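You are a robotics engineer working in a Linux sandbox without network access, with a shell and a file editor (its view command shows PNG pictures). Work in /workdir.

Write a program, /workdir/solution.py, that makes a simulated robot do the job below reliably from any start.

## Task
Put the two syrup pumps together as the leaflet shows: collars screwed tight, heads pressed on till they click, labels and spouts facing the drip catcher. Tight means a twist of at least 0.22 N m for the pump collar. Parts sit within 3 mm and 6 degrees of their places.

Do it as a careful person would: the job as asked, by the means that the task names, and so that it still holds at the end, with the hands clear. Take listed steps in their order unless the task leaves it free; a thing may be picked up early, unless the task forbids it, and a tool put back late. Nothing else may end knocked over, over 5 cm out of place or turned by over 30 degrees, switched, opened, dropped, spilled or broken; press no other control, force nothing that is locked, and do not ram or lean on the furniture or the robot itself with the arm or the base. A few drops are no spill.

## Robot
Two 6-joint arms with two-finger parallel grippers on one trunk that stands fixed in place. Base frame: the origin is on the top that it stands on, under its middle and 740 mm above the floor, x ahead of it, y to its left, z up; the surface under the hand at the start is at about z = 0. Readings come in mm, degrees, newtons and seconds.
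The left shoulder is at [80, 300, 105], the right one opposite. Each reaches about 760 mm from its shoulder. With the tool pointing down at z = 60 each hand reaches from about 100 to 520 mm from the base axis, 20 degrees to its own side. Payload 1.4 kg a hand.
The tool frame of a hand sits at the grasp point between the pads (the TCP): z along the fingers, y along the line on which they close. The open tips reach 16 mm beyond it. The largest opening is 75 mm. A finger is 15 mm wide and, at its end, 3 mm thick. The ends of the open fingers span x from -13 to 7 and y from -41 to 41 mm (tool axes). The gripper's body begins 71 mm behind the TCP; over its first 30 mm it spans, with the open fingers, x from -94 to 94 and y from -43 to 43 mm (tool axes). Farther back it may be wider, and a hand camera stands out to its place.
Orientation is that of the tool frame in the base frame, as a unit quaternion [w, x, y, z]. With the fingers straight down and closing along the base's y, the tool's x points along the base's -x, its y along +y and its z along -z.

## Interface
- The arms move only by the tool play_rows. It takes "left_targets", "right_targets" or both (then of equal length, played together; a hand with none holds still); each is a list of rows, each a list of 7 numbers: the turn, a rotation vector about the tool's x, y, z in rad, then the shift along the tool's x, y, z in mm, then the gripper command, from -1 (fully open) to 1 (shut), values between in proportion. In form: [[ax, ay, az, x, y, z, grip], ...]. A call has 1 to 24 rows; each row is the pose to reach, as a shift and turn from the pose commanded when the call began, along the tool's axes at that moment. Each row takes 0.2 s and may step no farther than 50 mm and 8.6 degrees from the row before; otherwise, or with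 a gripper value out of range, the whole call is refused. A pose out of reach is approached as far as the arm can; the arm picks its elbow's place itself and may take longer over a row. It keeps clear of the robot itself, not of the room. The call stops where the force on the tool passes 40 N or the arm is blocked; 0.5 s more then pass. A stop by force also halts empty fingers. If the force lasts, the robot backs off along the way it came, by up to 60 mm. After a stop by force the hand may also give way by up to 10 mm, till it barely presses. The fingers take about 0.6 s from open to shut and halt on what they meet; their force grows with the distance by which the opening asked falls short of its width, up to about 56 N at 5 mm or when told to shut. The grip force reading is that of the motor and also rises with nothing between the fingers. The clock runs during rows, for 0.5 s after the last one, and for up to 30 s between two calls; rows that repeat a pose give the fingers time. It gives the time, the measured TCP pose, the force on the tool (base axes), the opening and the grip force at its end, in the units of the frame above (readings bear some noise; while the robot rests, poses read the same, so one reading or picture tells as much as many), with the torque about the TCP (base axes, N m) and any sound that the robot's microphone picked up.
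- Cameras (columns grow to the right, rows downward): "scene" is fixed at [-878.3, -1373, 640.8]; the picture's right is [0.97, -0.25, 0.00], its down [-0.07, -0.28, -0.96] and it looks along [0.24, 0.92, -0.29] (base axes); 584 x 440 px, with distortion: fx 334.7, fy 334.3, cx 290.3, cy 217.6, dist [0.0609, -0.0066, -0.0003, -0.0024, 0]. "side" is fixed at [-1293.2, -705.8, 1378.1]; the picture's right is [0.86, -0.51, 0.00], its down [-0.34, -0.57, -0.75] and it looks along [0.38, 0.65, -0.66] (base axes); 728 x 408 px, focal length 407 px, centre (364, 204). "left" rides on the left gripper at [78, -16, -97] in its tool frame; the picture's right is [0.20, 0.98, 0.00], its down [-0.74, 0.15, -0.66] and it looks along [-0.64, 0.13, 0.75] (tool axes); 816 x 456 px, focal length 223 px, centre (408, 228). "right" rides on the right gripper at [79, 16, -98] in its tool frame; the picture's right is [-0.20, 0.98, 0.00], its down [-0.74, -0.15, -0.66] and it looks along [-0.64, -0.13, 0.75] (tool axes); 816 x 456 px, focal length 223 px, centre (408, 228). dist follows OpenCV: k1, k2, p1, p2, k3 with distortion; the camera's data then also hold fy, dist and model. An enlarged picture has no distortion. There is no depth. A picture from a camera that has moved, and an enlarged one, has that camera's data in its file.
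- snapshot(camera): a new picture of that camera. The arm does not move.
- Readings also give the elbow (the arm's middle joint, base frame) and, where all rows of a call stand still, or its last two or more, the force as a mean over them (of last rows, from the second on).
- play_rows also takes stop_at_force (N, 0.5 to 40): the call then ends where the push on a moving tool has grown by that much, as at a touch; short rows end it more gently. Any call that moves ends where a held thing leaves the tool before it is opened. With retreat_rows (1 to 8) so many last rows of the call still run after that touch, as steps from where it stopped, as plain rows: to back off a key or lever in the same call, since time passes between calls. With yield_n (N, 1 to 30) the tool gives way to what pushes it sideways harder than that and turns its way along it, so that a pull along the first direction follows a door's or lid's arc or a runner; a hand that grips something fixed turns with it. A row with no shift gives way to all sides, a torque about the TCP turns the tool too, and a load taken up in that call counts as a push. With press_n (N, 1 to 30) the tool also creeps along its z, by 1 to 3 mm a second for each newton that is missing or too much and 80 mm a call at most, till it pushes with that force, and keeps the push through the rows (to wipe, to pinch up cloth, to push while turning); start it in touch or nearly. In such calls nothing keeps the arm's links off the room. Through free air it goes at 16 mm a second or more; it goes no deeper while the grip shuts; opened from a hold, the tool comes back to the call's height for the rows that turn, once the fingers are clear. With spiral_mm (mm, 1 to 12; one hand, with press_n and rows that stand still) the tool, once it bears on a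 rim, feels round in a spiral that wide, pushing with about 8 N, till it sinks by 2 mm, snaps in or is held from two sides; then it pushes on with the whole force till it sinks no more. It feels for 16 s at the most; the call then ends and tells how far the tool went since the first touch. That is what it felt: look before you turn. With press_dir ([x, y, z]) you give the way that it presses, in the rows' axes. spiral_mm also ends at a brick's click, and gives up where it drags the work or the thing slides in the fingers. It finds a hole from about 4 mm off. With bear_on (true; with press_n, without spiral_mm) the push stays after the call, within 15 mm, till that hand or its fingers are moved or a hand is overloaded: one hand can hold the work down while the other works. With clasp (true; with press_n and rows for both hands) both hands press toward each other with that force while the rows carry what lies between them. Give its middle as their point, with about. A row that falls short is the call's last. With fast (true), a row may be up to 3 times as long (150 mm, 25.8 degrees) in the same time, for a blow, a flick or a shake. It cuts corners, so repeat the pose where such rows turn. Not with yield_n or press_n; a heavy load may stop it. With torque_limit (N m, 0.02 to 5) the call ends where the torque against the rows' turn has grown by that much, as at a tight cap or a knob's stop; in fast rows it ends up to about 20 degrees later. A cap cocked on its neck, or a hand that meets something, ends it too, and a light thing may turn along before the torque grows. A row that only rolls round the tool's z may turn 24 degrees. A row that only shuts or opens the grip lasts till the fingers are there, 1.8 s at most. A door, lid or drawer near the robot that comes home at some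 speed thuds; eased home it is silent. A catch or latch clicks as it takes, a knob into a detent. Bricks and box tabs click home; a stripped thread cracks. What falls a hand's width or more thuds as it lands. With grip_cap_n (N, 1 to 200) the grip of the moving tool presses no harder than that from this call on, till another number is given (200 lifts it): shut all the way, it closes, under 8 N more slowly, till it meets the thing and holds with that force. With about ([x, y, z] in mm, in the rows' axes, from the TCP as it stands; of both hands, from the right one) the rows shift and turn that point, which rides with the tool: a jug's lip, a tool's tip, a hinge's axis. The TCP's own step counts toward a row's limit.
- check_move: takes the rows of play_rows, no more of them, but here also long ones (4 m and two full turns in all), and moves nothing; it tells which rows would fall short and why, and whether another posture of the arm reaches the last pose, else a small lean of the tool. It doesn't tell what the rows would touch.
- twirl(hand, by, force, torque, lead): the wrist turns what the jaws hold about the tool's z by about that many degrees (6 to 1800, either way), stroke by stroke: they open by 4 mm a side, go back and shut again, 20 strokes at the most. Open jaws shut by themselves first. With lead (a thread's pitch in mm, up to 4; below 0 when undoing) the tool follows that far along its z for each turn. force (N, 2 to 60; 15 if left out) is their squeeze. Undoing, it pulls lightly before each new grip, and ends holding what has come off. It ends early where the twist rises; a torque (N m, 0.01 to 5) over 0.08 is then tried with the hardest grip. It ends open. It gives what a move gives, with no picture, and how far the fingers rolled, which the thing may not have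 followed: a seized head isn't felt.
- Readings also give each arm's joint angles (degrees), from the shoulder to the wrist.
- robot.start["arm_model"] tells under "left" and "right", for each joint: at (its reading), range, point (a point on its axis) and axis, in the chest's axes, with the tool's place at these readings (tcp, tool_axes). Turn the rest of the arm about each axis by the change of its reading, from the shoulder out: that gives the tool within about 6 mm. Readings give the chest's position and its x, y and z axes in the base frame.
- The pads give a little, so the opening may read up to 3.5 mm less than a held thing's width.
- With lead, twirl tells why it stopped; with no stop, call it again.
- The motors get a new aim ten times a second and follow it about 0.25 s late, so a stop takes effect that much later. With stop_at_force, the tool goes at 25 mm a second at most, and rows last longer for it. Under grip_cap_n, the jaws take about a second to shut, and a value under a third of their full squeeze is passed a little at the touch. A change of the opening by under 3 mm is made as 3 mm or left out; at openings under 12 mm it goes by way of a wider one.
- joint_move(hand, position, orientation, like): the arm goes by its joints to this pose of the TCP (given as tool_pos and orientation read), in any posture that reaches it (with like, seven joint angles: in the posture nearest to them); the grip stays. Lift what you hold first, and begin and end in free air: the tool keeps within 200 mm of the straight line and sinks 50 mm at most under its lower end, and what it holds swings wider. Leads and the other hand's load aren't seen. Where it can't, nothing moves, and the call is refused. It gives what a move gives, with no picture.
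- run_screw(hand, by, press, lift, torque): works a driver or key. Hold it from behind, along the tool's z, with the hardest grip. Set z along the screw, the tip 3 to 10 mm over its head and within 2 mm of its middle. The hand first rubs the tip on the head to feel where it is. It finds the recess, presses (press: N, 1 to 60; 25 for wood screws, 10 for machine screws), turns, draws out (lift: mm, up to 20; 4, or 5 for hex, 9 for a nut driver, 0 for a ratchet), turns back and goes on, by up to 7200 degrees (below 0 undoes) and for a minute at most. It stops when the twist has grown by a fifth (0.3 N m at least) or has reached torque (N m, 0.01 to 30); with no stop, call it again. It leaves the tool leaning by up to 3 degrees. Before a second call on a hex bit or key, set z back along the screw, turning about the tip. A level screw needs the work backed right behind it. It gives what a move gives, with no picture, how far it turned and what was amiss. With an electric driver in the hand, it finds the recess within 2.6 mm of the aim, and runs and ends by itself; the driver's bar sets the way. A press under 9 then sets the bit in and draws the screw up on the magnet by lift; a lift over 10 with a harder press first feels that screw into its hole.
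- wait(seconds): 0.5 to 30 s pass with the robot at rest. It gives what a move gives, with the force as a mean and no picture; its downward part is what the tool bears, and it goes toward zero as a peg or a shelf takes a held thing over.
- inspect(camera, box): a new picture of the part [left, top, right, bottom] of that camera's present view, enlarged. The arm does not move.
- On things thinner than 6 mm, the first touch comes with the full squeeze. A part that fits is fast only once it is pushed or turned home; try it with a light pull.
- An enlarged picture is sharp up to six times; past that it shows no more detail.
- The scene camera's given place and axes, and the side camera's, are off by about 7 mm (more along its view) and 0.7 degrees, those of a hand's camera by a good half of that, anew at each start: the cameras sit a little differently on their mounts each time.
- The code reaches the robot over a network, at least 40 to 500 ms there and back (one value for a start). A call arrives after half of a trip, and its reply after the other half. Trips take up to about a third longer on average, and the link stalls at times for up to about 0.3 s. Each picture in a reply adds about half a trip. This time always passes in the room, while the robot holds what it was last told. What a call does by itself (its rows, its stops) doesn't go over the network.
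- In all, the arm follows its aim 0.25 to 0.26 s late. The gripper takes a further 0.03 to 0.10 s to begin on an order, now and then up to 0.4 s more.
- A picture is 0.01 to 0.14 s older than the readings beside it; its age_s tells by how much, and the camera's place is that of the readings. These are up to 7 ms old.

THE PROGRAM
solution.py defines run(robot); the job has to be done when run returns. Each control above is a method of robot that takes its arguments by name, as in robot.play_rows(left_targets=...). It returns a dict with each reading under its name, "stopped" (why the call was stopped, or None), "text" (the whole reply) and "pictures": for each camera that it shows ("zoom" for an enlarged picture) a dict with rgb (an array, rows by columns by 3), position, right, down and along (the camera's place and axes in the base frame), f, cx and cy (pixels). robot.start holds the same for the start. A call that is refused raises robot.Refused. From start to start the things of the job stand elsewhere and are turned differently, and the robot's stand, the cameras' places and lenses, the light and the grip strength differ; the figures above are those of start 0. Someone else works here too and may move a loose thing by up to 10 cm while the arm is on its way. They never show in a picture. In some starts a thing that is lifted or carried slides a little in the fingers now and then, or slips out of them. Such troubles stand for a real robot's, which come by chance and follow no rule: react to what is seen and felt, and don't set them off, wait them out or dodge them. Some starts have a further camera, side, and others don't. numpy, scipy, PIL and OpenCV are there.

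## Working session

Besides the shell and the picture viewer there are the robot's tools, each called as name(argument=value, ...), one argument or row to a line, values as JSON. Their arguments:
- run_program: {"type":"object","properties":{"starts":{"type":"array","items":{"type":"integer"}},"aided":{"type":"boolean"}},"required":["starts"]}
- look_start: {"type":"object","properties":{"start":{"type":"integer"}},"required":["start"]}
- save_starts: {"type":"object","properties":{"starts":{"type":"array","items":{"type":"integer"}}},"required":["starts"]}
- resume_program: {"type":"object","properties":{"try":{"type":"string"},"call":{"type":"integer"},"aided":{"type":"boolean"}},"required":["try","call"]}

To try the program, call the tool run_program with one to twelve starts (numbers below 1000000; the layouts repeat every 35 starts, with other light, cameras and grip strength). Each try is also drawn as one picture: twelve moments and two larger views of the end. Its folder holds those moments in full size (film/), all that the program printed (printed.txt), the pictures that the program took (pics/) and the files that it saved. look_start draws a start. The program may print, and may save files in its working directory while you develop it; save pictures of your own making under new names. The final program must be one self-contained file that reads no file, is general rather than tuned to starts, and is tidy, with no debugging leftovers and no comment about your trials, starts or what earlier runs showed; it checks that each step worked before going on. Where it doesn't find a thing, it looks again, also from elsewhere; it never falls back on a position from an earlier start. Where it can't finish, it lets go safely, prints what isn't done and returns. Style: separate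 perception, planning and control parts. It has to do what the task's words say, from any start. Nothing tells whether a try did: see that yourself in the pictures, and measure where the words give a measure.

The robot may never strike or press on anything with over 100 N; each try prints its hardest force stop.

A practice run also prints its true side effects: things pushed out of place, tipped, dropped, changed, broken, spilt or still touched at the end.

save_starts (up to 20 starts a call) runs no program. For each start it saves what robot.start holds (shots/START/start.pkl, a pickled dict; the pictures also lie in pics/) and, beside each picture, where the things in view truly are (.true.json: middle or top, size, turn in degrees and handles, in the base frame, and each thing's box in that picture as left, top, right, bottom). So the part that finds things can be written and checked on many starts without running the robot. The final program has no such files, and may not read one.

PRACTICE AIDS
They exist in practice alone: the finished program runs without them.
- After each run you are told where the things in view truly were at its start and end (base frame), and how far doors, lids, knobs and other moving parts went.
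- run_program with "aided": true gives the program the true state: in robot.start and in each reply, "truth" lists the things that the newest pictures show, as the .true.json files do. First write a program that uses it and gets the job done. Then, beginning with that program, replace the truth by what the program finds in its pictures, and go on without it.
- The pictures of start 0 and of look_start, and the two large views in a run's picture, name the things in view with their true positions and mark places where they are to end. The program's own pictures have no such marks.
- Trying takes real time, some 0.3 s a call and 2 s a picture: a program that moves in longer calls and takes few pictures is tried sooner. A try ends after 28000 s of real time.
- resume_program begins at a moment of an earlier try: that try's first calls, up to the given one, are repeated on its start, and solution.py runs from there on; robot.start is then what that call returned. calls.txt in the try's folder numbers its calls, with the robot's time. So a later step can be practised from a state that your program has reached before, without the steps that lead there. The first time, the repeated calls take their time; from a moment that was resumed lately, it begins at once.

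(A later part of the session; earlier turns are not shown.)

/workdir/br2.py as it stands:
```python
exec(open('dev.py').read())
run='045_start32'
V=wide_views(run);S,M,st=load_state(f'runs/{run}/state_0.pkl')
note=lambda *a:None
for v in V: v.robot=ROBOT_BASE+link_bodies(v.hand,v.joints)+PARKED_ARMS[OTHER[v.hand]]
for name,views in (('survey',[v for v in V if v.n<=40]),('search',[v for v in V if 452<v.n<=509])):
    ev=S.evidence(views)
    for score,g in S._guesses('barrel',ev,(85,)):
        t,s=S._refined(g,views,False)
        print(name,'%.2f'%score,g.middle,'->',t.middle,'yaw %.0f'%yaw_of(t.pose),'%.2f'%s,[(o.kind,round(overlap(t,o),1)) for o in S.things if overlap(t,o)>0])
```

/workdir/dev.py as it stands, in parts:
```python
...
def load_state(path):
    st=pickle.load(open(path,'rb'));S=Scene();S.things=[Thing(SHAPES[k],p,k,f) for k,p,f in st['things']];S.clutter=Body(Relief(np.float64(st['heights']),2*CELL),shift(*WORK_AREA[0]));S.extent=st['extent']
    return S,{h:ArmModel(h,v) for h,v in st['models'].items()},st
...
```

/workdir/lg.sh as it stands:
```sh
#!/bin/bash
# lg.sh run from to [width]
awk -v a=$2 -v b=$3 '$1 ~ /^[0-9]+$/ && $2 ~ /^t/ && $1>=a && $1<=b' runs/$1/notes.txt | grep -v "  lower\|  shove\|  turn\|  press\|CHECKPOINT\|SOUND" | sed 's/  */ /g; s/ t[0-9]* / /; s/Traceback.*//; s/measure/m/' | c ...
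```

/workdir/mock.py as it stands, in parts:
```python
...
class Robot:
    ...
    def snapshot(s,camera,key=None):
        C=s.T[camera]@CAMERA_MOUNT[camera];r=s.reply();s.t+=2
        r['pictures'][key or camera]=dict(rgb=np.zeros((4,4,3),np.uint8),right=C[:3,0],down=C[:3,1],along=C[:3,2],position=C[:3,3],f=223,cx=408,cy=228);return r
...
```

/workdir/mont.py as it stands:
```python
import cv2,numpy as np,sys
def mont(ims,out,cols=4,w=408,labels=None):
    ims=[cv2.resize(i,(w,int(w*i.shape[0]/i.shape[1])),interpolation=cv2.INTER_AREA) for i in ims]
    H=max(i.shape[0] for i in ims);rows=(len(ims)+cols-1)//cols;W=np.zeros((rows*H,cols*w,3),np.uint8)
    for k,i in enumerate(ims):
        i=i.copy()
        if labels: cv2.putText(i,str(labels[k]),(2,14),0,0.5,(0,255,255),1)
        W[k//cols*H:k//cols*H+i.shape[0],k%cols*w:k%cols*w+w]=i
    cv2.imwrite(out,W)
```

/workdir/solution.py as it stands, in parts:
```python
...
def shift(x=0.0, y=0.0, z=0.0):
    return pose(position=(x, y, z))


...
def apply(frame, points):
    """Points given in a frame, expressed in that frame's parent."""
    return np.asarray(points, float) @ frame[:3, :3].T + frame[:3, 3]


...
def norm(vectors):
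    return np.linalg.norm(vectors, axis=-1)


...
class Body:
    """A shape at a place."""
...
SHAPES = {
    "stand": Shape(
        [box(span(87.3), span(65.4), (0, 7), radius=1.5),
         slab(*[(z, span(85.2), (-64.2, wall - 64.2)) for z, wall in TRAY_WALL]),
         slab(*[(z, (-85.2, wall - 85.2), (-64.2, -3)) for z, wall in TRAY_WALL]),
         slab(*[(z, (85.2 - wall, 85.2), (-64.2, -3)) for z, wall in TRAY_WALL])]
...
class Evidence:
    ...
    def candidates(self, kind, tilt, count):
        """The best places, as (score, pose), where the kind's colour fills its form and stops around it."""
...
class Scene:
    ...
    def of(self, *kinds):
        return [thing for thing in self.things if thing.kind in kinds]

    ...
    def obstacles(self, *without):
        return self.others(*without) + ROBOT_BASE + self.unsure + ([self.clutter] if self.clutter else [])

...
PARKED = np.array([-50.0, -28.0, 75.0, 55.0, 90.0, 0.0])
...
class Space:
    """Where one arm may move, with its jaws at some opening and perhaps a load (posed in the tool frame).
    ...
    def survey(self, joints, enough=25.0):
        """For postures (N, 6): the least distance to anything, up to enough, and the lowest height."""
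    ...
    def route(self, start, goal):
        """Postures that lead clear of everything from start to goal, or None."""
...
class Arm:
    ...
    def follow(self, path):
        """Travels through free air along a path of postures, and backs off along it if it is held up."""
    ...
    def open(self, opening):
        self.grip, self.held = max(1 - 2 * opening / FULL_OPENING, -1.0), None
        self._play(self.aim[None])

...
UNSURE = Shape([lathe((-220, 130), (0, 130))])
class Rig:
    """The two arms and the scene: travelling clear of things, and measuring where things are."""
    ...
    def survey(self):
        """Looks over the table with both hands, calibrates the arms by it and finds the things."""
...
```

```bash
cd /workdir && awk '$1>1060 && $4!="play_rows" {printf "%s:%s ", $1, substr($4,1,4)}' runs/044_start26/calls.txt; echo; ./lg.sh 045_start26 1085 1230 120 | grep -v " m [bhcp][rol][onlu]"
```

```text
1091:insp 1092:insp 1095:insp 1102:insp 1109:insp 1111:insp 1112:insp 1113:insp 1114:insp 1121:insp 1122:insp 1123:insp 1124:insp 1148:insp 1152:insp 1155:insp 1164:insp 1166:insp 1168:insp 1187:insp 1189:insp 1191:insp 1195:snap 1197:snap 1199:snap 1201:snap 1203:insp 1207:insp 1210:insp 1219:insp 1221:insp 1224:insp 1227:insp 1232:insp 1235:insp 1236:insp 1237:insp 1238:insp 1245:insp 1246:insp 1247:insp 1248:insp 1280:insp 1281:insp 1282:insp 
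1085 tight at 123.2 jar -2.3
1085 STEP 14 fit the head of the brown jar
1085 move head right tilt 40 final True
1088 #182 m head s0.80 n187 d[-0. -0.2 -0. 0.2 0.6 0.1] at [276.7 -89.9 -0.3]
1091 #183 m head s0.79 n188 d[ 0. -0.1 -0.1 0.2 -0.2 0.3] at [277. -90.1 0. ]
1098 gripped 26.9 of 28.0 miss 0.9
1100 #184 held head s0.81 n162 d[-0.3 -0.2 -0.5 -0.5 0.2 -0.5] at [274.3 -92.4 21.7]
1102 #185 held head s0.77 n163 d[-0.1 0.1 -0.1 0.1 -0.3 0. ] at [438.3 30.4 210.8]
1112 #190 held head s0.77 n163 d[-0.2 -0. -0.1 0.1 0.1 0.1] at [436.9 30.9 208.6]
1119 over head [ 0. -0.1 0.1 -0.1 0.7 196.2]
1137 in head [ 0.4 0.1 -0.5 -0.6 -1. 180.5]
1141 #194 m head s0.83 n187 d[-0.1 0.6 0.2 -0.4 0.8 1.1] at [436.5 32.2 184.5]
1141 rests head [-0.1 0.6 0.2 -0.1 0.7 1. ]
1141 STEP 15 fit the head of the honey jar
1141 move head left tilt 0 final False
1145 #195 m head s0.56 n179 d[-0. -0.1 0.3 0.4 -0.2 -0.8] at [267.7 402.6 -13.5]
1145 #196 m head s0.56 n178 d[ 0.1 0. 0.3 0.8 0.1 -1.8] at [268.1 402.9 -14.5]
1145 SETBACK the head isn't where it was~~~^^^^^^^^^^^^
1153 doubted []
1153 found head s1.20 lean 180 at [288.4 400.7 13. ]
1155 #197 m head s0.74 n210 d[-0.1 0.1 -0.1 -0.5 -0.6 0.1] at [266. 401.2 26.7]
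1155 searched around [288.7 400.9]: missing []
1155 STEP 15 fit the head of the honey jar
1155 move head left tilt 170 final False
1158 #198 m head s0.80 n196 d[ 0.2 -0.2 -0.1 0.8 1.7 0.1] at [266.8 402.9 26.7]
1161 #199 m head s0.79 n194 d[-0. -0.1 -0.1 0.1 -0.1 0.1] at [266.8 402.9 26.8]
1168 gripped 16.3 of 18.0 miss 1.7
1170 #200 held head s0.80 n146 d[ 0.2 0.4 0.1 0.5 0.2 -0.4] at [265.5 402.1 50.3]
1170 draw in [-51.5 -73.6 0. ] of [ 0. -149.7 0. ] rise 10
1174 #201 held head s0.77 n146 d[ 0.3 -0.1 -0.1 0.2 0.1 -0.2] at [279.6 -33. 173.8]
1177 #202 m head s0.79 n171 d[-0. 0.3 0.5 0.4 -0.2 0.6] at [279.7 -33.2 174.4]
1180 #203 m head s0.78 n161 d[-0. -0.1 -0.1 0.9 -0.8 -0.1] at [280.6 -34. 174.3]
1182 gripped 26.5 of 28.0 miss 2.2
1185 #204 held head s0.78 n158 d[-0. 0.1 0. 0.9 -0.6 0.5] at [279.6 -33.3 174.6]
1188 #205 held head s0.80 n159 d[ 0.1 0.1 -0. 0. -0.1 -0. ] at [442. -61.7 211.1]
1196 #210 held head s0.79 n159 d[-0. 0. -0. 0.1 -0.4 -0.3] at [440.2 -60.4 209.1]
1201 over head [ 0. -0. -0.2 -0.3 0. 196.3]
1219 in head [ 0.5 -0.3 0.3 -1. 0.9 177.7]
1223 #215 m head s0.80 n190 d[ 1. 0.4 0.2 -0.3 -0.6 0.7] at [439.4 -61. 184.8]
1223 rests head [ 1. 0.4 0.2 -0.9 -0.3 1.2]
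1223 STEP 16 set the head of the brown jar right
1224 #216 m head s0.79 n188 d[ 0.2 -0.2 -0.1 1.1 -0.8 0.3] at [437.7 31.4 184.9]
1224 head [ 0.1 0.4 0.1 0. 0. 178. ]
1224 STEP 17 set the head of the honey jar right
1225 #217 m head s0.80 n189 d[ 0.1 -0. 0.1 -0. 0. -0. ] at [439.3 -61. 184.8]
1225 head [ 1.1 0.4 0.3 0. 0. 177.7]
1225 STEP 18 take the hands clear
1228 cpu 150
```

```bash
cd /workdir && awk '$1>1000 && $1<1100 && $4!="play_rows" {printf "%s:%s ", $1, substr($4,1,4)}' runs/044_start26/calls.txt; cat > probe.py <<'E'
import cv2, numpy as np
def run(robot):
    s=robot.start
    for c,p in s.get('pictures',{}).items(): cv2.imwrite(f'p_{c}.png',p['rgb'][...,::-1])
    print([ (h,s[h+'_tool_pos'],s[h+'_opening']) for h in('left','right')])
    for h in('left','right','scene'):
        r=robot.snapshot(camera=h);cv2.imwrite(f'w_{h}.png',r['pictures'][h]['rgb'][...,::-1])
        print(h,[(t['centre'],t['yaw'],t.get('tilt')) for t in r.get('truth',[]) if 'head' in t['name']])
E
cp probe.py solution.py
```

```text
1047:insp 1091:insp 1092:insp 1095:insp 
```

resume_program(
  try="044_start26",
  call=1148,
  aided=true,
)

```text
start 26: the program ran to its end; ended at 1726 s after 3 calls; force stops 0; side effects: none; picture: runs/046_start26/film.png
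truly, at the start (base frame, mm): syrup stand middle [405.0, -16.0, 24.0], turned -88.0 degrees; drip catcher middle [187.0, 44.0, 9.0], turned -157.0 degrees; brown sugar jar middle [388.0, 147.0, 67.0], turned -177.0 degrees; pump barrel middle [381.0, 233.0, 12.0], turned -62.0 degrees; pump spring middle [385.0, 341.0, 15.0], turned 53.0 degrees; honey jar middle [518.0, -202.0, 67.0], turned 1.0 degrees; pump barrel middle [192.0, -179.0, 11.0], turned -179.0 degrees; pump spring middle [522.0, -95.0, 15.0], turned -93.0 degrees; pump plunger middle [319.0, -266.0, 46.0], turned -95.0 degrees; pump collar middle [174.0, 249.0, 16.0], turned 78.0 degrees; pump head middle [283.0, 398.0, 14.0], turned -93.0 degrees; pump collar middle [422.0, -158.0, 16.0], turned 63.0 degrees; pump head middle [263.0, -111.0, 14.0], turned -29.0 degrees; parts drainer middle [317.0, -294.0, 24.0], turned -95.0 degrees; parts drainer middle [295.0, 230.0, 24.0], turned -90.0 degrees; leaflet middle [593.0, 179.0, 133.0], turned -89.0 degrees
truly, at the end (base frame, mm): syrup stand middle [405.0, -16.0, 24.0], turned -88.0 degrees; drip catcher middle [376.0, -16.0, 17.0], turned -88.0 degrees; brown sugar jar middle [434.0, 30.0, 75.0], turned -89.0 degrees; pump barrel middle [434.0, 30.0, 90.0], turned 146.0 degrees; pump plunger middle [434.0, 31.0, 159.0], turned -98.0 degrees; honey jar middle [437.0, -61.0, 75.0], turned -90.0 degrees; pump barrel middle [437.0, -62.0, 90.0], turned 138.0 degrees; pump plunger middle [437.0, -61.0, 159.0], turned -47.0 degrees; pump collar middle [437.0, -61.0, 146.0], turned -177.0 degrees; pump head middle [283.0, 398.0, 14.0], turned -93.0 degrees; pump collar middle [434.0, 30.0, 146.0], turned -80.0 degrees; pump head middle [412.0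, 30.0, 199.0], turned -88.0 degrees; leaflet middle [593.0, 179.0, 133.0], turned -89.0 degrees; parts drainer middle [295.0, 230.0, 24.0], turned -90.0 degrees; parts drainer middle [317.0, -294.0, 24.0], turned -95.0 degrees
[('left', [226.1, 498.9, 454.9], 59.2), ('right', [402.5, -1.1, 252.4], 44.9)]
left [([412.0, 30.0, 199.0], -88.0, 1)]
right [([283.0, 398.0, 14.0], -93.0, 180), ([412.0, 30.0, 199.0], -88.0, 1)]
scene [([283.0, 398.0, 14.0], -93.0, 180), ([412.0, 30.0, 199.0], -88.0, 1)]
```

resume_program(
  try="044_start26",
  call=1281,
  aided=true,
)

```text
start 26: the program ran to its end; ended at 1954 s after 3 calls; force stops 0; side effects: none; picture: runs/047_start26/film.png
truly, at the start (base frame, mm): syrup stand middle [405.0, -16.0, 24.0], turned -88.0 degrees; drip catcher middle [187.0, 44.0, 9.0], turned -157.0 degrees; brown sugar jar middle [388.0, 147.0, 67.0], turned -177.0 degrees; pump barrel middle [381.0, 233.0, 12.0], turned -62.0 degrees; pump spring middle [385.0, 341.0, 15.0], turned 53.0 degrees; honey jar middle [518.0, -202.0, 67.0], turned 1.0 degrees; pump barrel middle [192.0, -179.0, 11.0], turned -179.0 degrees; pump spring middle [522.0, -95.0, 15.0], turned -93.0 degrees; pump plunger middle [319.0, -266.0, 46.0], turned -95.0 degrees; pump collar middle [174.0, 249.0, 16.0], turned 78.0 degrees; pump head middle [283.0, 398.0, 14.0], turned -93.0 degrees; pump collar middle [422.0, -158.0, 16.0], turned 63.0 degrees; pump head middle [263.0, -111.0, 14.0], turned -29.0 degrees; parts drainer middle [317.0, -294.0, 24.0], turned -95.0 degrees; parts drainer middle [295.0, 230.0, 24.0], turned -90.0 degrees; leaflet middle [593.0, 179.0, 133.0], turned -89.0 degrees
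truly, at the end (base frame, mm): syrup stand middle [405.0, -16.0, 24.0], turned -88.0 degrees; drip catcher middle [376.0, -16.0, 17.0], turned -88.0 degrees; brown sugar jar middle [434.0, 30.0, 75.0], turned -89.0 degrees; pump plunger middle [434.0, 31.0, 159.0], turned 153.0 degrees; honey jar middle [436.0, -61.0, 75.0], turned -89.0 degrees; pump plunger middle [436.0, -61.0, 159.0], turned -47.0 degrees; pump collar middle [436.0, -61.0, 146.0], turned -176.0 degrees; pump head middle [414.0, -62.0, 198.0], turned -88.0 degrees; pump collar middle [434.0, 30.0, 146.0], turned -80.0 degrees; pump head middle [441.0, 52.0, 199.0], turned 162.0 degrees; parts drainer middle [317.0, -294.0, 24.0], turned -95.0 degrees; leaflet middle [593.0, 179.0, 133.0], turned -89.0 degrees; parts drainer middle [295.0, 230.0, 24.0], turned -90.0 degrees
[('left', [228.0, 498.5, 454.5], 32.6), ('right', [380.4, -68.7, 231.9], 44.9)]
left [([414.0, -62.0, 198.0], -88.0, 1), ([441.0, 52.0, 199.0], 162.0, 0)]
right [([414.0, -62.0, 198.0], -88.0, 1), ([441.0, 52.0, 199.0], 162.0, 0)]
scene [([414.0, -62.0, 198.0], -88.0, 1), ([441.0, 52.0, 199.0], 162.0, 0)]
```

```bash
cd /workdir && ls runs/047_start26 runs/047_start26/* | head -40
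cat > probe.py <<'E'
import cv2, numpy as np, pickle
def run(robot):
    s=robot.start
    pickle.dump(s,open('start.pkl','wb'))
    for c,p in s.get('pictures',{}).items(): cv2.imwrite(f'p_{c}.png',p['rgb'][...,::-1])
    print([ (h,s[h+'_tool_pos'],s[h+'_opening'],s[h+'_joint angles']) for h in('left','right')])
    for h in('left','right','scene'):
        r=robot.snapshot(camera=h);cv2.imwrite(f'w_{h}.png',r['pictures'][h]['rgb'][...,::-1])
        print(h,[(t['centre'],t['yaw'],t.get('tilt')) for t in r.get('truth',[]) if 'head' in t['name']])
E
cp probe.py solution.py; sed -n 1148,1240p runs/044_start26/calls.txt | awk '{printf "%s:%s:%s ", $1,$2,substr($4,1,1)}'
```

```text
runs/047_start26/calls.txt
runs/047_start26/film.png
runs/047_start26/p_zoom.png
runs/047_start26/printed.txt
runs/047_start26/solution.py
runs/047_start26/w_left.png
runs/047_start26/w_right.png
runs/047_start26/w_scene.png

runs/047_start26:
calls.txt
film
film.png
p_zoom.png
pics
printed.txt
solution.py
w_left.png
w_right.png
w_scene.png

runs/047_start26/film:
00_1724s.png
01_1724s.png
02_1821s.png
03_1821s.png
04_1821s.png
05_1918s.png
06_1918s.png
07_1954s.png
08_1954s.png
09_1954s.png
10_1954s.png
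11_1954s.png

runs/047_start26/pics:
1347_zoom.json
1347_zoom.png
1348_left.json
1348_left.png
1148:1724.5:i 1149:1731.9:p 1150:1733.2:p 1151:1736.9:p 1152:1737.1:i 1153:1739.0:p 1154:1740.3:p 1155:1740.5:i 1156:1742.6:p 1157:1744.0:p 1158:1745.3:p 1159:1746.7:p 1160:1748.0:p 1161:1749.3:p 1162:1751.0:p 1163:1753.0:p 1164:1753.2:i 1165:1755.3:p 1166:1755.6:i 1167:1761.7:p 1168:1761.9:i 1169:1763.7:p 1170:1765.0:p 1171:1766.3:p 1172:1767.7:p 1173:1769.0:p 1174:1770.4:p 1175:1771.7:p 1176:1773.0:p 1177:1774.4:p 1178:1775.7:p 1179:1777.0:p 1180:1778.3:p 1181:1779.7:p 1182:1781.1:p 1183:1782.4:p 1184:1783.5:p 1185:1784.7:p 1186:1786.8:p 1187:1787.0:i 1188:1789.4:p 1189:1789.7:i 1190:1793.1:p 1191:1793.4:i 1192:1797.8:p 1193:1801.5:p 1194:1806.0:p 1195:1806.2:s 1196:1808.5:p 1197:1808.8:s 1198:1810.9:p 1199:1811.1:s 1200:1813.7:p 1201:1813.9:s 1202:1821.5:p 1203:1821.7:i 1204:1836.6:p 1205:1837.7:p 1206:1843.1:p 1207:1843.3:i 1208:1845.3:p 1209:1846.6:p 1210:1846.8:i 1211:1848.9:p 1212:1850.2:p 1213:1851.6:p 1214:1852.9:p 1215:1854.2:p 1216:1855.6:p 1217:1857.2:p 1218:1859.1:p 1219:1859.3:i 1220:1863.0:p 1221:1863.3:i 1222:1864.3:p 1223:1868.9:p 1224:1869.1:i 1225:1871.0:p 1226:1872.3:p 1227:1872.6:i 1228:1874.6:p 1229:1876.1:p 1230:1877.2:p 1231:1879.4:p 1232:1879.7:i 1233:1885.4:p 1234:1890.2:p 1235:1890.4:i 1236:1890.9:i 1237:1891.3:i 1238:1891.7:i 1239:1893.1:p 1240:1894.5:p 
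```

resume_program(
  try="044_start26",
  call=1187,
  aided=true,
)

```text
start 26: the program ran to its end; ended at 1788 s after 3 calls; force stops 0; side effects: none; picture: runs/048_start26/film.png
truly, at the start (base frame, mm): syrup stand middle [405.0, -16.0, 24.0], turned -88.0 degrees; drip catcher middle [187.0, 44.0, 9.0], turned -157.0 degrees; brown sugar jar middle [388.0, 147.0, 67.0], turned -177.0 degrees; pump barrel middle [381.0, 233.0, 12.0], turned -62.0 degrees; pump spring middle [385.0, 341.0, 15.0], turned 53.0 degrees; honey jar middle [518.0, -202.0, 67.0], turned 1.0 degrees; pump barrel middle [192.0, -179.0, 11.0], turned -179.0 degrees; pump spring middle [522.0, -95.0, 15.0], turned -93.0 degrees; pump plunger middle [319.0, -266.0, 46.0], turned -95.0 degrees; pump collar middle [174.0, 249.0, 16.0], turned 78.0 degrees; pump head middle [283.0, 398.0, 14.0], turned -93.0 degrees; pump collar middle [422.0, -158.0, 16.0], turned 63.0 degrees; pump head middle [263.0, -111.0, 14.0], turned -29.0 degrees; parts drainer middle [317.0, -294.0, 24.0], turned -95.0 degrees; parts drainer middle [295.0, 230.0, 24.0], turned -90.0 degrees; leaflet middle [593.0, 179.0, 133.0], turned -89.0 degrees
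truly, at the end (base frame, mm): syrup stand middle [405.0, -16.0, 24.0], turned -88.0 degrees; drip catcher middle [376.0, -16.0, 17.0], turned -88.0 degrees; brown sugar jar middle [434.0, 30.0, 75.0], turned -89.0 degrees; honey jar middle [437.0, -61.0, 75.0], turned -90.0 degrees; pump collar middle [437.0, -61.0, 146.0], turned -177.0 degrees; pump head middle [260.0, -2.0, 14.0], turned -175.0 degrees; pump collar middle [434.0, 30.0, 146.0], turned -80.0 degrees; parts drainer middle [295.0, 230.0, 24.0], turned -90.0 degrees; parts drainer middle [317.0, -294.0, 24.0], turned -95.0 degrees; leaflet middle [593.0, 179.0, 133.0], turned -89.0 degrees; short divider middle [209.0, -550.0, 24.0], turned -90.0 degrees; short divider middle [245.0, -550.0, 24.0], turned -90.0 degrees; long divider middle [281.0, -550.0, 24.0], turned -90.0 degrees
[('left', [258.9, 33.3, 70.8], 44.9, [56.4, 21.8, 0.0, 90.6, 67.2, 87.9, -33.3]), ('right', [226.6, -499.5, 455.3], 44.9, [-50.2, -27.9, 0.0, 74.9, 55.3, 89.9, -0.1])]
left [([260.0, -2.0, 14.0], -175.0, 180), ([412.0, 30.0, 199.0], -88.0, 1)]
right [([260.0, -2.0, 14.0], -175.0, 180), ([412.0, 30.0, 199.0], -88.0, 1)]
scene [([260.0, -2.0, 14.0], -175.0, 180)]
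```

resume_program(
  try="044_start26",
  call=1207,
  aided=true,
)

```text
start 26: the program ran to its end; ended at 1845 s after 3 calls; force stops 0; side effects: none; picture: runs/049_start26/film.png
truly, at the start (base frame, mm): syrup stand middle [405.0, -16.0, 24.0], turned -88.0 degrees; drip catcher middle [187.0, 44.0, 9.0], turned -157.0 degrees; brown sugar jar middle [388.0, 147.0, 67.0], turned -177.0 degrees; pump barrel middle [381.0, 233.0, 12.0], turned -62.0 degrees; pump spring middle [385.0, 341.0, 15.0], turned 53.0 degrees; honey jar middle [518.0, -202.0, 67.0], turned 1.0 degrees; pump barrel middle [192.0, -179.0, 11.0], turned -179.0 degrees; pump spring middle [522.0, -95.0, 15.0], turned -93.0 degrees; pump plunger middle [319.0, -266.0, 46.0], turned -95.0 degrees; pump collar middle [174.0, 249.0, 16.0], turned 78.0 degrees; pump head middle [283.0, 398.0, 14.0], turned -93.0 degrees; pump collar middle [422.0, -158.0, 16.0], turned 63.0 degrees; pump head middle [263.0, -111.0, 14.0], turned -29.0 degrees; parts drainer middle [317.0, -294.0, 24.0], turned -95.0 degrees; parts drainer middle [295.0, 230.0, 24.0], turned -90.0 degrees; leaflet middle [593.0, 179.0, 133.0], turned -89.0 degrees
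truly, at the end (base frame, mm): syrup stand middle [405.0, -16.0, 24.0], turned -88.0 degrees; drip catcher middle [376.0, -16.0, 17.0], turned -88.0 degrees; brown sugar jar middle [434.0, 30.0, 75.0], turned -89.0 degrees; pump plunger middle [434.0, 31.0, 159.0], turned 153.0 degrees; honey jar middle [437.0, -61.0, 75.0], turned -90.0 degrees; pump plunger middle [437.0, -61.0, 159.0], turned -47.0 degrees; pump collar middle [437.0, -61.0, 146.0], turned -177.0 degrees; pump head middle [260.0, -2.0, 14.0], turned -175.0 degrees; pump collar middle [434.0, 30.0, 146.0], turned -80.0 degrees; pump head middle [441.0, 52.0, 199.0], turned 162.0 degrees; parts drainer middle [295.0, 230.0, 24.0], turned -90.0 degrees; parts drainer middle [317.0, -294.0, 24.0], turned -95.0 degrees; leaflet middle [593.0, 179.0, 133.0], turned -89.0 degrees; short divider middle [209.0, -550.0, 24.0], turned -90.0 degrees; short divider middle [245.0, -550.0, 24.0], turned -90.0 degrees; long divider middle [281.0, -550.0, 24.0], turned -90.0 degrees
[('left', [241.2, 15.2, 82.4], 34.0, [59.2, 16.9, 0.0, 93.6, 72.5, 108.1, 94.2]), ('right', [228.0, -502.1, 456.4], 44.9, [-50.5, -26.9, 0.0, 73.6, 55.9, 89.6, 0.2])]
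left [([260.0, -2.0, 14.0], -175.0, 180), ([441.0, 52.0, 199.0], 162.0, 1)]
right [([260.0, -2.0, 14.0], -175.0, 180), ([441.0, 52.0, 199.0], 162.0, 1)]
scene [([260.0, -2.0, 14.0], -175.0, 180), ([441.0, 52.0, 199.0], 162.0, 1)]
```

```bash
cd /workdir && ./lg.sh 045_start25 1150 1320 120 | grep -v " m [bhcp][rol][onlu]" | head -48; grep "found head" runs/045_start2[56]/notes.txt
```

```text
1152 #186 m head s0.83 n190 d[-1.5 0. -0. -0.1 0.1 1.1] at [414.4 445.4 185.1]
1152 rests head [-1.5 0. -0. -0.4 0.1 1.6]
1152 STEP 15 fit the head of the honey jar
1152 move head left tilt 30 final True
1155 #187 m head s0.03 n193 d[ 0. -0. -1.8 -1.4 0.7 -1.3] at [123.4 470.1 -0.3]
1155 #188 m head s0.03 n192 d[-0.1 -0. -2.5 -2.1 1.1 -0.9] at [122.5 470.3 0.1]
1155 SETBACK the head isn't where it was~~~^^^^^^^^^^^^
1163 doubted []
1163 found head s0.75 lean 4 at [318.4 432.3 7.8]
1165 #189 m head s0.38 n96 d[-0. -0. -5.3 5.8 -0.6 0.2] at [319.4 453.7 -4.7]
1165 #190 m head s0.36 n96 d[ 0.7 0. -4.3 6.9 0.6 -1.9] at [320.1 455. -6.5]
1167 #191 m head s0.30 n151 d[ 0. 0. -1.8 3.3 -5.2 0.1] at [315.6 448.8 -4.7]
1167 #192 m head s0.27 n169 d[-0.1 0.3 -0. 3.1 -6.7 -0.2] at [314.6 447.1 -5. ]
1167 phantom head at [318.4 432.3 7.8]
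1167 found head s0.83 lean 85 at [350.7 341.4 32.1]
1168 #193 m head s0.00 n0 d[0. 0. 0. 0. 0. 0.] at [331.6 324.1 33.4]
1168 #194 m head s0.00 n0 d[0. 0. 0. 0. 0. 0.] at [331.6 324.1 33.4]
1170 #195 m head s0.25 n214 d[-0.1 -0.4 7. 3.4 1. -0.3] at [337.2 322.9 33. ]
1170 #196 m head s0.30 n217 d[ 6.6 -4.9 4. 13.3 0.5 2.8] at [346.2 323.4 32.5]
1172 #197 m head s0.23 n189 d[-0.1 0.5 1.8 6.1 -1.6 -0.3] at [338.3 321.9 33.3]
1172 #198 m head s0.22 n189 d[-1.6 -0.1 3.2 10.8 9.8 -0.7] at [343.4 332.9 33.1]
1172 phantom head at [350.7 341.4 32.1]
1172 found head s0.75 lean 1 at [325.3 345.9 21.1]
1173 #199 m head s0.30 n176 d[0. 0. 1.4 9.2 3.7 0.1] at [338.6 327.8 7.8]
1173 #200 m head s0.30 n178 d[0. 0.3 1.5 9.8 1.4 0.5] at [339.1 325.5 8.2]
1175 #201 m head s0.27 n182 d[ 0. -0. 1.4 8.5 3.9 -0.3] at [337.9 328.1 7.4]
1175 #202 m head s0.23 n168 d[ -0.2 0.4 1.3 12.5 -14.4 0.1] at [341.8 309.7 7.9]
1177 #203 m head s0.30 n177 d[ 0. 0. -1.4 12.7 3.1 0.8] at [341. 327.1 8.6]
1177 #204 m head s0.27 n174 d[ 0.4 -0. -3.4 11.4 8.3 -1.3] at [339. 332.2 6.2]
1177 phantom head at [325.3 345.9 21.1]
1177 searched around [109.2 485.1]: missing ['head']
1177 STEP 15 fit the head of the honey jar
1231 doubted []
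1231 found head s0.98 lean 1 at [294.9 50.8 21.7]
1234 #205 m head s0.76 n184 d[-0.1 -0.3 -0.6 -0.4 -0.1 1.2] at [289.2 72.2 9.5]
1234 searched everywhere: missing []
1234 move head right tilt 30 final False
1239 #206 m head s0.75 n137 d[-0.1 -0.2 0.3 1.5 -0.4 -1. ] at [290.6 71.7 8.5]
1242 #207 m head s0.74 n140 d[ 0. -0.2 -0.1 -0.4 0. 0.2] at [290.3 71.8 8.7]
1249 gripped 26.9 of 28.0 miss 1.1
1251 #208 held head s0.76 n146 d[-0. -0.3 -0.3 -0.6 -0.2 -0.5] at [290.4 70. 32.2]
1251 draw in [ 0. 101.4 0. ] of [ 0. 101.4 0. ] rise 10
1254 #209 held head s0.77 n162 d[0.1 0.1 0. 0.3 0.1 0.1] at [196.9 199.9 24.7]
1264 #210 m head s0.76 n191 d[ 0. -0.1 -0.2 0.2 0.9 0.6] at [195.3 201.6 0.6]
1264 move head left tilt 30 final True
1269 #211 m head s0.85 n186 d[ 0. -0.1 0.2 -0.6 -0.1 0.2] at [194.6 201.5 0.9]
1273 #212 m head s0.85 n183 d[-0. -0. -0. -0.2 -0.2 0.3] at [194.5 201.3 1.2]
1275 gripped 26.9 of 28.0 miss 1.0
runs/045_start25/notes.txt:40 t80 found head s1.14 lean 1 at [144.5 480.8  14.4]
runs/045_start25/notes.txt:40 t80 found head s0.82 lean 1 at [109.2 485.1  14.3]
runs/045_start25/notes.txt:1163 t1526 found head s0.75 lean 4 at [318.4 432.3   7.8]
runs/045_start25/notes.txt:1167 t1545 found head s0.83 lean 85 at [350.7 341.4  32.1]
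runs/045_start25/notes.txt:1172 t1566 found head s0.75 lean 1 at [325.3 345.9  21.1]
runs/045_start25/notes.txt:1231 t1704 found head s0.98 lean 1 at [294.9  50.8  21.7]
runs/045_start26/notes.txt:40 t85 found head s1.06 lean 0 at [ 265.6 -109.7   13.1]
runs/045_start26/notes.txt:40 t85 found head s1.09 lean 5 at [288.3 401.1   2.2]
runs/045_start26/notes.txt:1153 t1767 found head s1.20 lean 180 at [288.4 400.7  13. ]
```

resume_program(
  try="044_start26",
  call=1191,
  aided=true,
)

```text
start 26: the program ran to its end; ended at 1795 s after 3 calls; force stops 0; side effects: none; picture: runs/050_start26/film.png
truly, at the start (base frame, mm): syrup stand middle [405.0, -16.0, 24.0], turned -88.0 degrees; drip catcher middle [187.0, 44.0, 9.0], turned -157.0 degrees; brown sugar jar middle [388.0, 147.0, 67.0], turned -177.0 degrees; pump barrel middle [381.0, 233.0, 12.0], turned -62.0 degrees; pump spring middle [385.0, 341.0, 15.0], turned 53.0 degrees; honey jar middle [518.0, -202.0, 67.0], turned 1.0 degrees; pump barrel middle [192.0, -179.0, 11.0], turned -179.0 degrees; pump spring middle [522.0, -95.0, 15.0], turned -93.0 degrees; pump plunger middle [319.0, -266.0, 46.0], turned -95.0 degrees; pump collar middle [174.0, 249.0, 16.0], turned 78.0 degrees; pump head middle [283.0, 398.0, 14.0], turned -93.0 degrees; pump collar middle [422.0, -158.0, 16.0], turned 63.0 degrees; pump head middle [263.0, -111.0, 14.0], turned -29.0 degrees; parts drainer middle [317.0, -294.0, 24.0], turned -95.0 degrees; parts drainer middle [295.0, 230.0, 24.0], turned -90.0 degrees; leaflet middle [593.0, 179.0, 133.0], turned -89.0 degrees
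truly, at the end (base frame, mm): syrup stand middle [405.0, -16.0, 24.0], turned -88.0 degrees; drip catcher middle [376.0, -16.0, 17.0], turned -88.0 degrees; brown sugar jar middle [434.0, 30.0, 75.0], turned -89.0 degrees; honey jar middle [437.0, -61.0, 75.0], turned -90.0 degrees; pump collar middle [437.0, -61.0, 146.0], turned -177.0 degrees; pump head middle [260.0, -2.0, 14.0], turned -175.0 degrees; parts drainer middle [317.0, -294.0, 24.0], turned -95.0 degrees; parts drainer middle [295.0, 230.0, 24.0], turned -90.0 degrees; leaflet middle [593.0, 179.0, 133.0], turned -89.0 degrees; short divider middle [209.0, -550.0, 24.0], turned -90.0 degrees; short divider middle [245.0, -550.0, 24.0], turned -90.0 degrees; long divider middle [281.0, -550.0, 24.0], turned -90.0 degrees
[('left', [268.5, -43.3, 96.2], 44.9, [64.2, 27.0, 0.0, 77.4, 77.1, 88.8, -108.5]), ('right', [226.6, -499.5, 455.3], 44.9, [-50.2, -27.9, 0.0, 74.9, 55.3, 89.8, -0.1])]
left [([260.0, -2.0, 14.0], -175.0, 180)]
right [([260.0, -2.0, 14.0], -175.0, 180)]
scene [([260.0, -2.0, 14.0], -175.0, 180)]
```

resume_program(
  try="044_start26",
  call=1193,
  aided=true,
)

```text
start 26: the program ran to its end; ended at 1803 s after 3 calls; force stops 0; side effects: none; picture: runs/051_start26/film.png
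truly, at the start (base frame, mm): syrup stand middle [405.0, -16.0, 24.0], turned -88.0 degrees; drip catcher middle [187.0, 44.0, 9.0], turned -157.0 degrees; brown sugar jar middle [388.0, 147.0, 67.0], turned -177.0 degrees; pump barrel middle [381.0, 233.0, 12.0], turned -62.0 degrees; pump spring middle [385.0, 341.0, 15.0], turned 53.0 degrees; honey jar middle [518.0, -202.0, 67.0], turned 1.0 degrees; pump barrel middle [192.0, -179.0, 11.0], turned -179.0 degrees; pump spring middle [522.0, -95.0, 15.0], turned -93.0 degrees; pump plunger middle [319.0, -266.0, 46.0], turned -95.0 degrees; pump collar middle [174.0, 249.0, 16.0], turned 78.0 degrees; pump head middle [283.0, 398.0, 14.0], turned -93.0 degrees; pump collar middle [422.0, -158.0, 16.0], turned 63.0 degrees; pump head middle [263.0, -111.0, 14.0], turned -29.0 degrees; parts drainer middle [317.0, -294.0, 24.0], turned -95.0 degrees; parts drainer middle [295.0, 230.0, 24.0], turned -90.0 degrees; leaflet middle [593.0, 179.0, 133.0], turned -89.0 degrees
truly, at the end (base frame, mm): syrup stand middle [405.0, -16.0, 24.0], turned -88.0 degrees; drip catcher middle [376.0, -16.0, 17.0], turned -88.0 degrees; brown sugar jar middle [434.0, 30.0, 75.0], turned -89.0 degrees; honey jar middle [437.0, -61.0, 75.0], turned -90.0 degrees; pump collar middle [437.0, -61.0, 146.0], turned -177.0 degrees; pump head middle [260.0, -2.0, 14.0], turned -175.0 degrees; short divider middle [209.0, -550.0, 24.0], turned -90.0 degrees; short divider middle [245.0, -550.0, 24.0], turned -90.0 degrees; long divider middle [281.0, -550.0, 24.0], turned -90.0 degrees
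[('left', [227.3, 498.0, 455.2], 44.9, [-48.6, -28.4, 0.0, 75.5, 54.8, 92.0, 0.0]), ('right', [226.5, -499.6, 455.2], 44.9, [-50.2, -27.9, 0.0, 74.9, 55.3, 89.8, -0.1])]
left [([260.0, -2.0, 14.0], -175.0, 180)]
right [([260.0, -2.0, 14.0], -175.0, 180)]
scene [([260.0, -2.0, 14.0], -175.0, 180)]
```

```bash
cd /workdir && cat > probe2.py <<'E'

def run(robot):
    rig=Rig(robot);arm=rig.arms['right']
    goal=np.array([10,-30,110,79,133,-101.])
    arm.follow(np.linspace(arm.joints,goal,30))
    r=robot.snapshot(camera='right');cv2.imwrite('w.png',r['pictures']['right']['rgb'][...,::-1])
    print([(t['centre'],t['yaw'],t.get('tilt')) for t in r.get('truth',[]) if 'head' in t['name']])
E
python3 - <<'E'
open('/workdir/solution.py','w').write(open('/workdir/old/final_043.py').read()+open('/workdir/probe2.py').read())
E
export OMP_NUM_THREADS=1; cat > kn1.py <<'E'
exec(open('dev.py').read())
note=lambda *a:None
S,M,st=load_state('runs/045_start26/state_14.pkl')
head=[t for t in S.of('head') if t.fitted][0];S.things=[t for t in S.things if t.kind!='head' or t.fitted]
q=np.array([64.2,27.0,77.4,77.1,88.8,-108.5])
real=Space(M['left'],S.obstacles(),45);onlyhead=Space(M['left'],[head],45)
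S.unsure=[Body(UNSURE,shift(263,0,134))]
sp=Space(M['left'],S.obstacles(),45)
print('start clearance',sp.survey(q[None])[0],'real',real.survey(q[None])[0])
for k in range(3):
    p=sp.route(q,PARKED);print(len(p),'real clearance on the path %.1f'%real.survey(p)[0].min(),'to head %.1f'%onlyhead.survey(p)[0].min())
E
python3 kn1.py
```

```text
start clearance [-54.97] real [23.53]
56 real clearance on the path -1.5 to head -1.5
56 real clearance on the path -2.6 to head -2.6
56 real clearance on the path -1.8 to head -1.8
```

resume_program(
  try="044_start26",
  call=1191,
  aided=true,
)

```text
start 26: the program ran to its end; ended at 1799 s after 2 calls; force stops 0; side effects: none; picture: runs/052_start26/film.png
truly, at the start (base frame, mm): syrup stand middle [405.0, -16.0, 24.0], turned -88.0 degrees; drip catcher middle [187.0, 44.0, 9.0], turned -157.0 degrees; brown sugar jar middle [388.0, 147.0, 67.0], turned -177.0 degrees; pump barrel middle [381.0, 233.0, 12.0], turned -62.0 degrees; pump spring middle [385.0, 341.0, 15.0], turned 53.0 degrees; honey jar middle [518.0, -202.0, 67.0], turned 1.0 degrees; pump barrel middle [192.0, -179.0, 11.0], turned -179.0 degrees; pump spring middle [522.0, -95.0, 15.0], turned -93.0 degrees; pump plunger middle [319.0, -266.0, 46.0], turned -95.0 degrees; pump collar middle [174.0, 249.0, 16.0], turned 78.0 degrees; pump head middle [283.0, 398.0, 14.0], turned -93.0 degrees; pump collar middle [422.0, -158.0, 16.0], turned 63.0 degrees; pump head middle [263.0, -111.0, 14.0], turned -29.0 degrees; parts drainer middle [317.0, -294.0, 24.0], turned -95.0 degrees; parts drainer middle [295.0, 230.0, 24.0], turned -90.0 degrees; leaflet middle [593.0, 179.0, 133.0], turned -89.0 degrees
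truly, at the end (base frame, mm): syrup stand middle [405.0, -16.0, 24.0], turned -88.0 degrees; drip catcher middle [376.0, -16.0, 17.0], turned -88.0 degrees; brown sugar jar middle [434.0, 30.0, 75.0], turned -89.0 degrees; honey jar middle [437.0, -61.0, 75.0], turned -90.0 degrees; pump plunger middle [437.0, -61.0, 159.0], turned -47.0 degrees; pump collar middle [437.0, -61.0, 146.0], turned -177.0 degrees; pump head middle [260.0, -2.0, 14.0], turned -175.0 degrees; pump collar middle [434.0, 30.0, 146.0], turned -80.0 degrees; parts drainer middle [317.0, -294.0, 24.0], turned -95.0 degrees; long divider middle [281.0, -550.0, 24.0], turned -90.0 degrees; short divider middle [245.0, -550.0, 24.0], turned -90.0 degrees; short divider middle [209.0, -550.0, 24.0], turned -90.0 degrees; parts drainer middle [295.0, 230.0, 24.0], turned -90.0 degrees; divider stand middle [245.0, -550.0, 9.0], turned -90.0 degrees; rice box cover middle [413.0, -550.0, 18.0], turned -90.0 degrees; leaflet middle [593.0, 179.0, 133.0], turned -89.0 degrees
[([260.0, -2.0, 14.0], -175.0, 180)]
```

resume_program(
  try="044_start26",
  call=1193,
  aided=true,
)

```text
start 26: the program ran to its end; ended at 1807 s after 2 calls; force stops 0; side effects: none; picture: runs/053_start26/film.png
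truly, at the start (base frame, mm): syrup stand middle [405.0, -16.0, 24.0], turned -88.0 degrees; drip catcher middle [187.0, 44.0, 9.0], turned -157.0 degrees; brown sugar jar middle [388.0, 147.0, 67.0], turned -177.0 degrees; pump barrel middle [381.0, 233.0, 12.0], turned -62.0 degrees; pump spring middle [385.0, 341.0, 15.0], turned 53.0 degrees; honey jar middle [518.0, -202.0, 67.0], turned 1.0 degrees; pump barrel middle [192.0, -179.0, 11.0], turned -179.0 degrees; pump spring middle [522.0, -95.0, 15.0], turned -93.0 degrees; pump plunger middle [319.0, -266.0, 46.0], turned -95.0 degrees; pump collar middle [174.0, 249.0, 16.0], turned 78.0 degrees; pump head middle [283.0, 398.0, 14.0], turned -93.0 degrees; pump collar middle [422.0, -158.0, 16.0], turned 63.0 degrees; pump head middle [263.0, -111.0, 14.0], turned -29.0 degrees; parts drainer middle [317.0, -294.0, 24.0], turned -95.0 degrees; parts drainer middle [295.0, 230.0, 24.0], turned -90.0 degrees; leaflet middle [593.0, 179.0, 133.0], turned -89.0 degrees
truly, at the end (base frame, mm): syrup stand middle [405.0, -16.0, 24.0], turned -88.0 degrees; drip catcher middle [376.0, -16.0, 17.0], turned -88.0 degrees; brown sugar jar middle [434.0, 30.0, 75.0], turned -89.0 degrees; pump plunger middle [434.0, 31.0, 159.0], turned 153.0 degrees; honey jar middle [437.0, -61.0, 75.0], turned -90.0 degrees; pump plunger middle [437.0, -61.0, 159.0], turned -47.0 degrees; pump collar middle [437.0, -61.0, 146.0], turned -177.0 degrees; pump head middle [260.0, -2.0, 14.0], turned -175.0 degrees; pump collar middle [434.0, 30.0, 146.0], turned -80.0 degrees; pump head middle [441.0, 52.0, 199.0], turned 162.0 degrees; long divider middle [281.0, -550.0, 24.0], turned -90.0 degrees; short divider middle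 [245.0, -550.0, 24.0], turned -90.0 degrees; short divider middle [209.0, -550.0, 24.0], turned -90.0 degrees; parts drainer middle [317.0, -294.0, 24.0], turned -95.0 degrees; divider stand middle [245.0, -550.0, 9.0], turned -90.0 degrees; rice box cover middle [413.0, -550.0, 18.0], turned -90.0 degrees
[([260.0, -2.0, 14.0], -175.0, 180), ([441.0, 52.0, 199.0], 162.0, 1)]
```

```bash
cd /workdir && export OMP_NUM_THREADS=1 && cp old/final_043.py solution.py
cat edit.py; cat st1.py | head -20; python3 - <<'E'
import glob,re,collections,numpy as np
Z=collections.defaultdict(list);dup=[]
for f in glob.glob('/workdir/runs/0[34]*/notes.txt'):
    L=[]
    for l in open(f):
        m=re.match(r'(\d+) t\d+ found ([a-z ]+) s([\d.]+) lean (\d+) at \[(.*)\]',l)
        if m and int(m[1])<46:
            p=np.array(m[5].split(),float);Z[m[2]].append(p[2])
            if m[2]=='leaflet': L.append((float(m[3]),p[:2].round()))
    if L: dup.append((f.split('/')[3],L))
for k,v in Z.items(): print(k,len(v),np.sort(v)[[0,1,2,len(v)//2,-2,-1]])
c=collections.Counter()
for r,L in dup:
    if len(L)<2: c['one']+=1;print(r,L)
    elif np.linalg.norm(L[0][1]-L[1][1])<420: c['dup']+=1;print(r,L)
    else: c['two']+=1
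print(c, np.sort([L[1][0] for r,L in dup if len(L)>1])[:10])
E
cat >> br2.py <<'E'
    C=ev.candidates('barrel',85,80);print([(k,round(float(s),2)) for k,(s,T) in enumerate(C) if norm(apply(T,SHAPES['barrel'].middle)[:2]-(414,567))<40])
E
python3 br2.py | grep -v '^s'
```

```text
def sub(p,*pairs):
    p='/workdir/src/'+p;s=open(p).read()
    for a,b in zip(pairs[::2],pairs[1::2]):
        assert s.count(a)==1,(p,a[:60],s.count(a));s=s.replace(a,b)
    open(p,'w').write(s)
def between(p,a,b,new):
    p='/workdir/src/'+p;s=open(p).read();i=s.index(a);j=s.index(b,i) if b else len(s);open(p,'w').write(s[:i]+new+s[j:])
exec(open('dev.py').read())
def note(*a,**k): pass
def survey(run):
    L=pickle.load(open(f'runs/{run}/log.pkl','rb'));st=pickle.load(open(f'runs/{run}/state_0.pkl','rb'));M={h:ArmModel(h,v) for h,v in st['models'].items()};V=[]
    for n,name,kw,d in L:
        if 'left_orientation' in d: last=d
        if name=='snapshot' and n<=st['n']:
            h=kw['camera'];p=d['pictures'][h];T=pose(Rotation.from_matrix(np.c_[p['right'],p['down'],p['along']]).as_matrix(),p['position']);q=joint_angles(h,T@inverse(CAMERA_MOUNT[h]))
            v=View(h,cv2.imread(f'runs/{run}/im{n:04d}{h}.png')[...,::-1].copy(),p['f'],np.array([p['cx'],p['cy']])-.5,q,0,75,M[h].camera(q,0),M[h].mount());v.n=n;V.append(v)
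            o=OTHER[h];To=pose(unquat(last[o+'_orientation']),last[o+'_tool_pos']);qo=joint_angles(o,To)
            v.robot=ROBOT_BASE+link_bodies(h,q)+arm_bodies(o,qo,M[o].tool(qo),75)
    return V,st
if __name__=='__main__':
  for run in sys.argv[1:]:
    V,st=survey(run);s1=pickle.load(open(f'runs/{run}/state_1.pkl','rb'));true=[p for k,p,f in s1['things'] if k=='stand'][0]
    S=Scene();S.things=[Thing(SHAPES[k],p,k) for k,p,f in st['things'] if k in('leaflet',*JARS,'drainer')]
    E=S.evidence(V);print('true',true[:3,3],yaw_of(true))
    for score,g in S._guesses('stand',E,(0,)):
        t,s=S._refined(g,V,False);print('%.2f'%score,g.pose[:3,3],'%.0f'%yaw_of(g.pose),'->',t.pose[:3,3],'%.0f s%.2f'%(yaw_of(t.pose),s))
    t,s=S._refined(Thing(SHAPES['stand'],true,'stand'),V,False);print('from true',s)
leaflet 144 [127.6 128.8 129.6 134.5 140.5 142.5]
brown jar 72 [64.7 65.4 65.6 68.6 75.2 77. ]
honey jar 72 [63.7 64.9 66.  68.3 73.8 76.5]
drainer 144 [18.6 19.3 20.3 23.8 30.9 31.1]
stand 71 [19.8 20.9 21.5 24.3 30.4 31.4]
catcher 72 [ 5.1  5.4  5.5  8.7 13.6 15. ]
barrel 143 [ 8.8  9.7  9.9 12.  20.7 21.3]
plunger 144 [43.5 43.8 43.8 46.1 47.2 47.5]
collar 144 [13.  14.2 14.5 15.8 17.2 17.8]
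head 144 [ 2.2 11.3 11.6 13.6 21.1 21.3]
spring 144 [11.8 12.1 12.1 15.3 17.5 18.9]
042_start21 [(1.69, array([604., 202.])), (1.12, array([602., 357.]))]
041_start177 [(1.52, array([583., 158.])), (1.07, array([578., 312.]))]
037_start149 [(1.68, array([593., 176.])), (1.11, array([594., 334.]))]
043_start56 [(1.5, array([605., 200.])), (1.13, array([603., 356.]))]
035_start118 [(1.66, array([610., 160.])), (1.02, array([608., 315.]))]
045_start25 [(1.42, array([ 593., -467.])), (1.04, array([ 591., -307.]))]
041_start181 [(1.49, array([598.,  51.])), (1.12, array([608., 206.]))]
036_start142 [(1.58, array([583., 156.])), (1.07, array([580., 310.]))]
045_start32 [(1.62, array([607., 383.])), (1.13, array([605., 538.]))]
037_start153 [(1.62, array([610., 161.])), (1.11, array([608., 316.]))]
043_start188 [(1.65, array([610., 160.])), (1.1, array([609., 316.]))]
039_start153 [(1.63, array([610., 160.])), (1.1, array([609., 298.]))]
036_start143 [(1.59, array([618., 175.])), (1.04, array([619., 329.]))]
037_start155 [(1.49, array([622., 164.])), (1.0, array([626., 318.]))]
040_start177 [(1.54, array([583., 157.])), (1.11, array([579., 312.]))]
038_start153 [(1.61, array([610., 161.])), (1.1, array([608., 299.]))]
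036_start146 [(1.43, array([598.,  51.])), (1.05, array([608., 208.]))]
Counter({'two': 55, 'dup': 17}) [0.85 0.93 0.99 1.   1.02 1.04 1.04 1.05 1.07 1.07]
[(20, 0.34), (40, 0.27)]
[(14, 0.35), (40, 0.26)]
```

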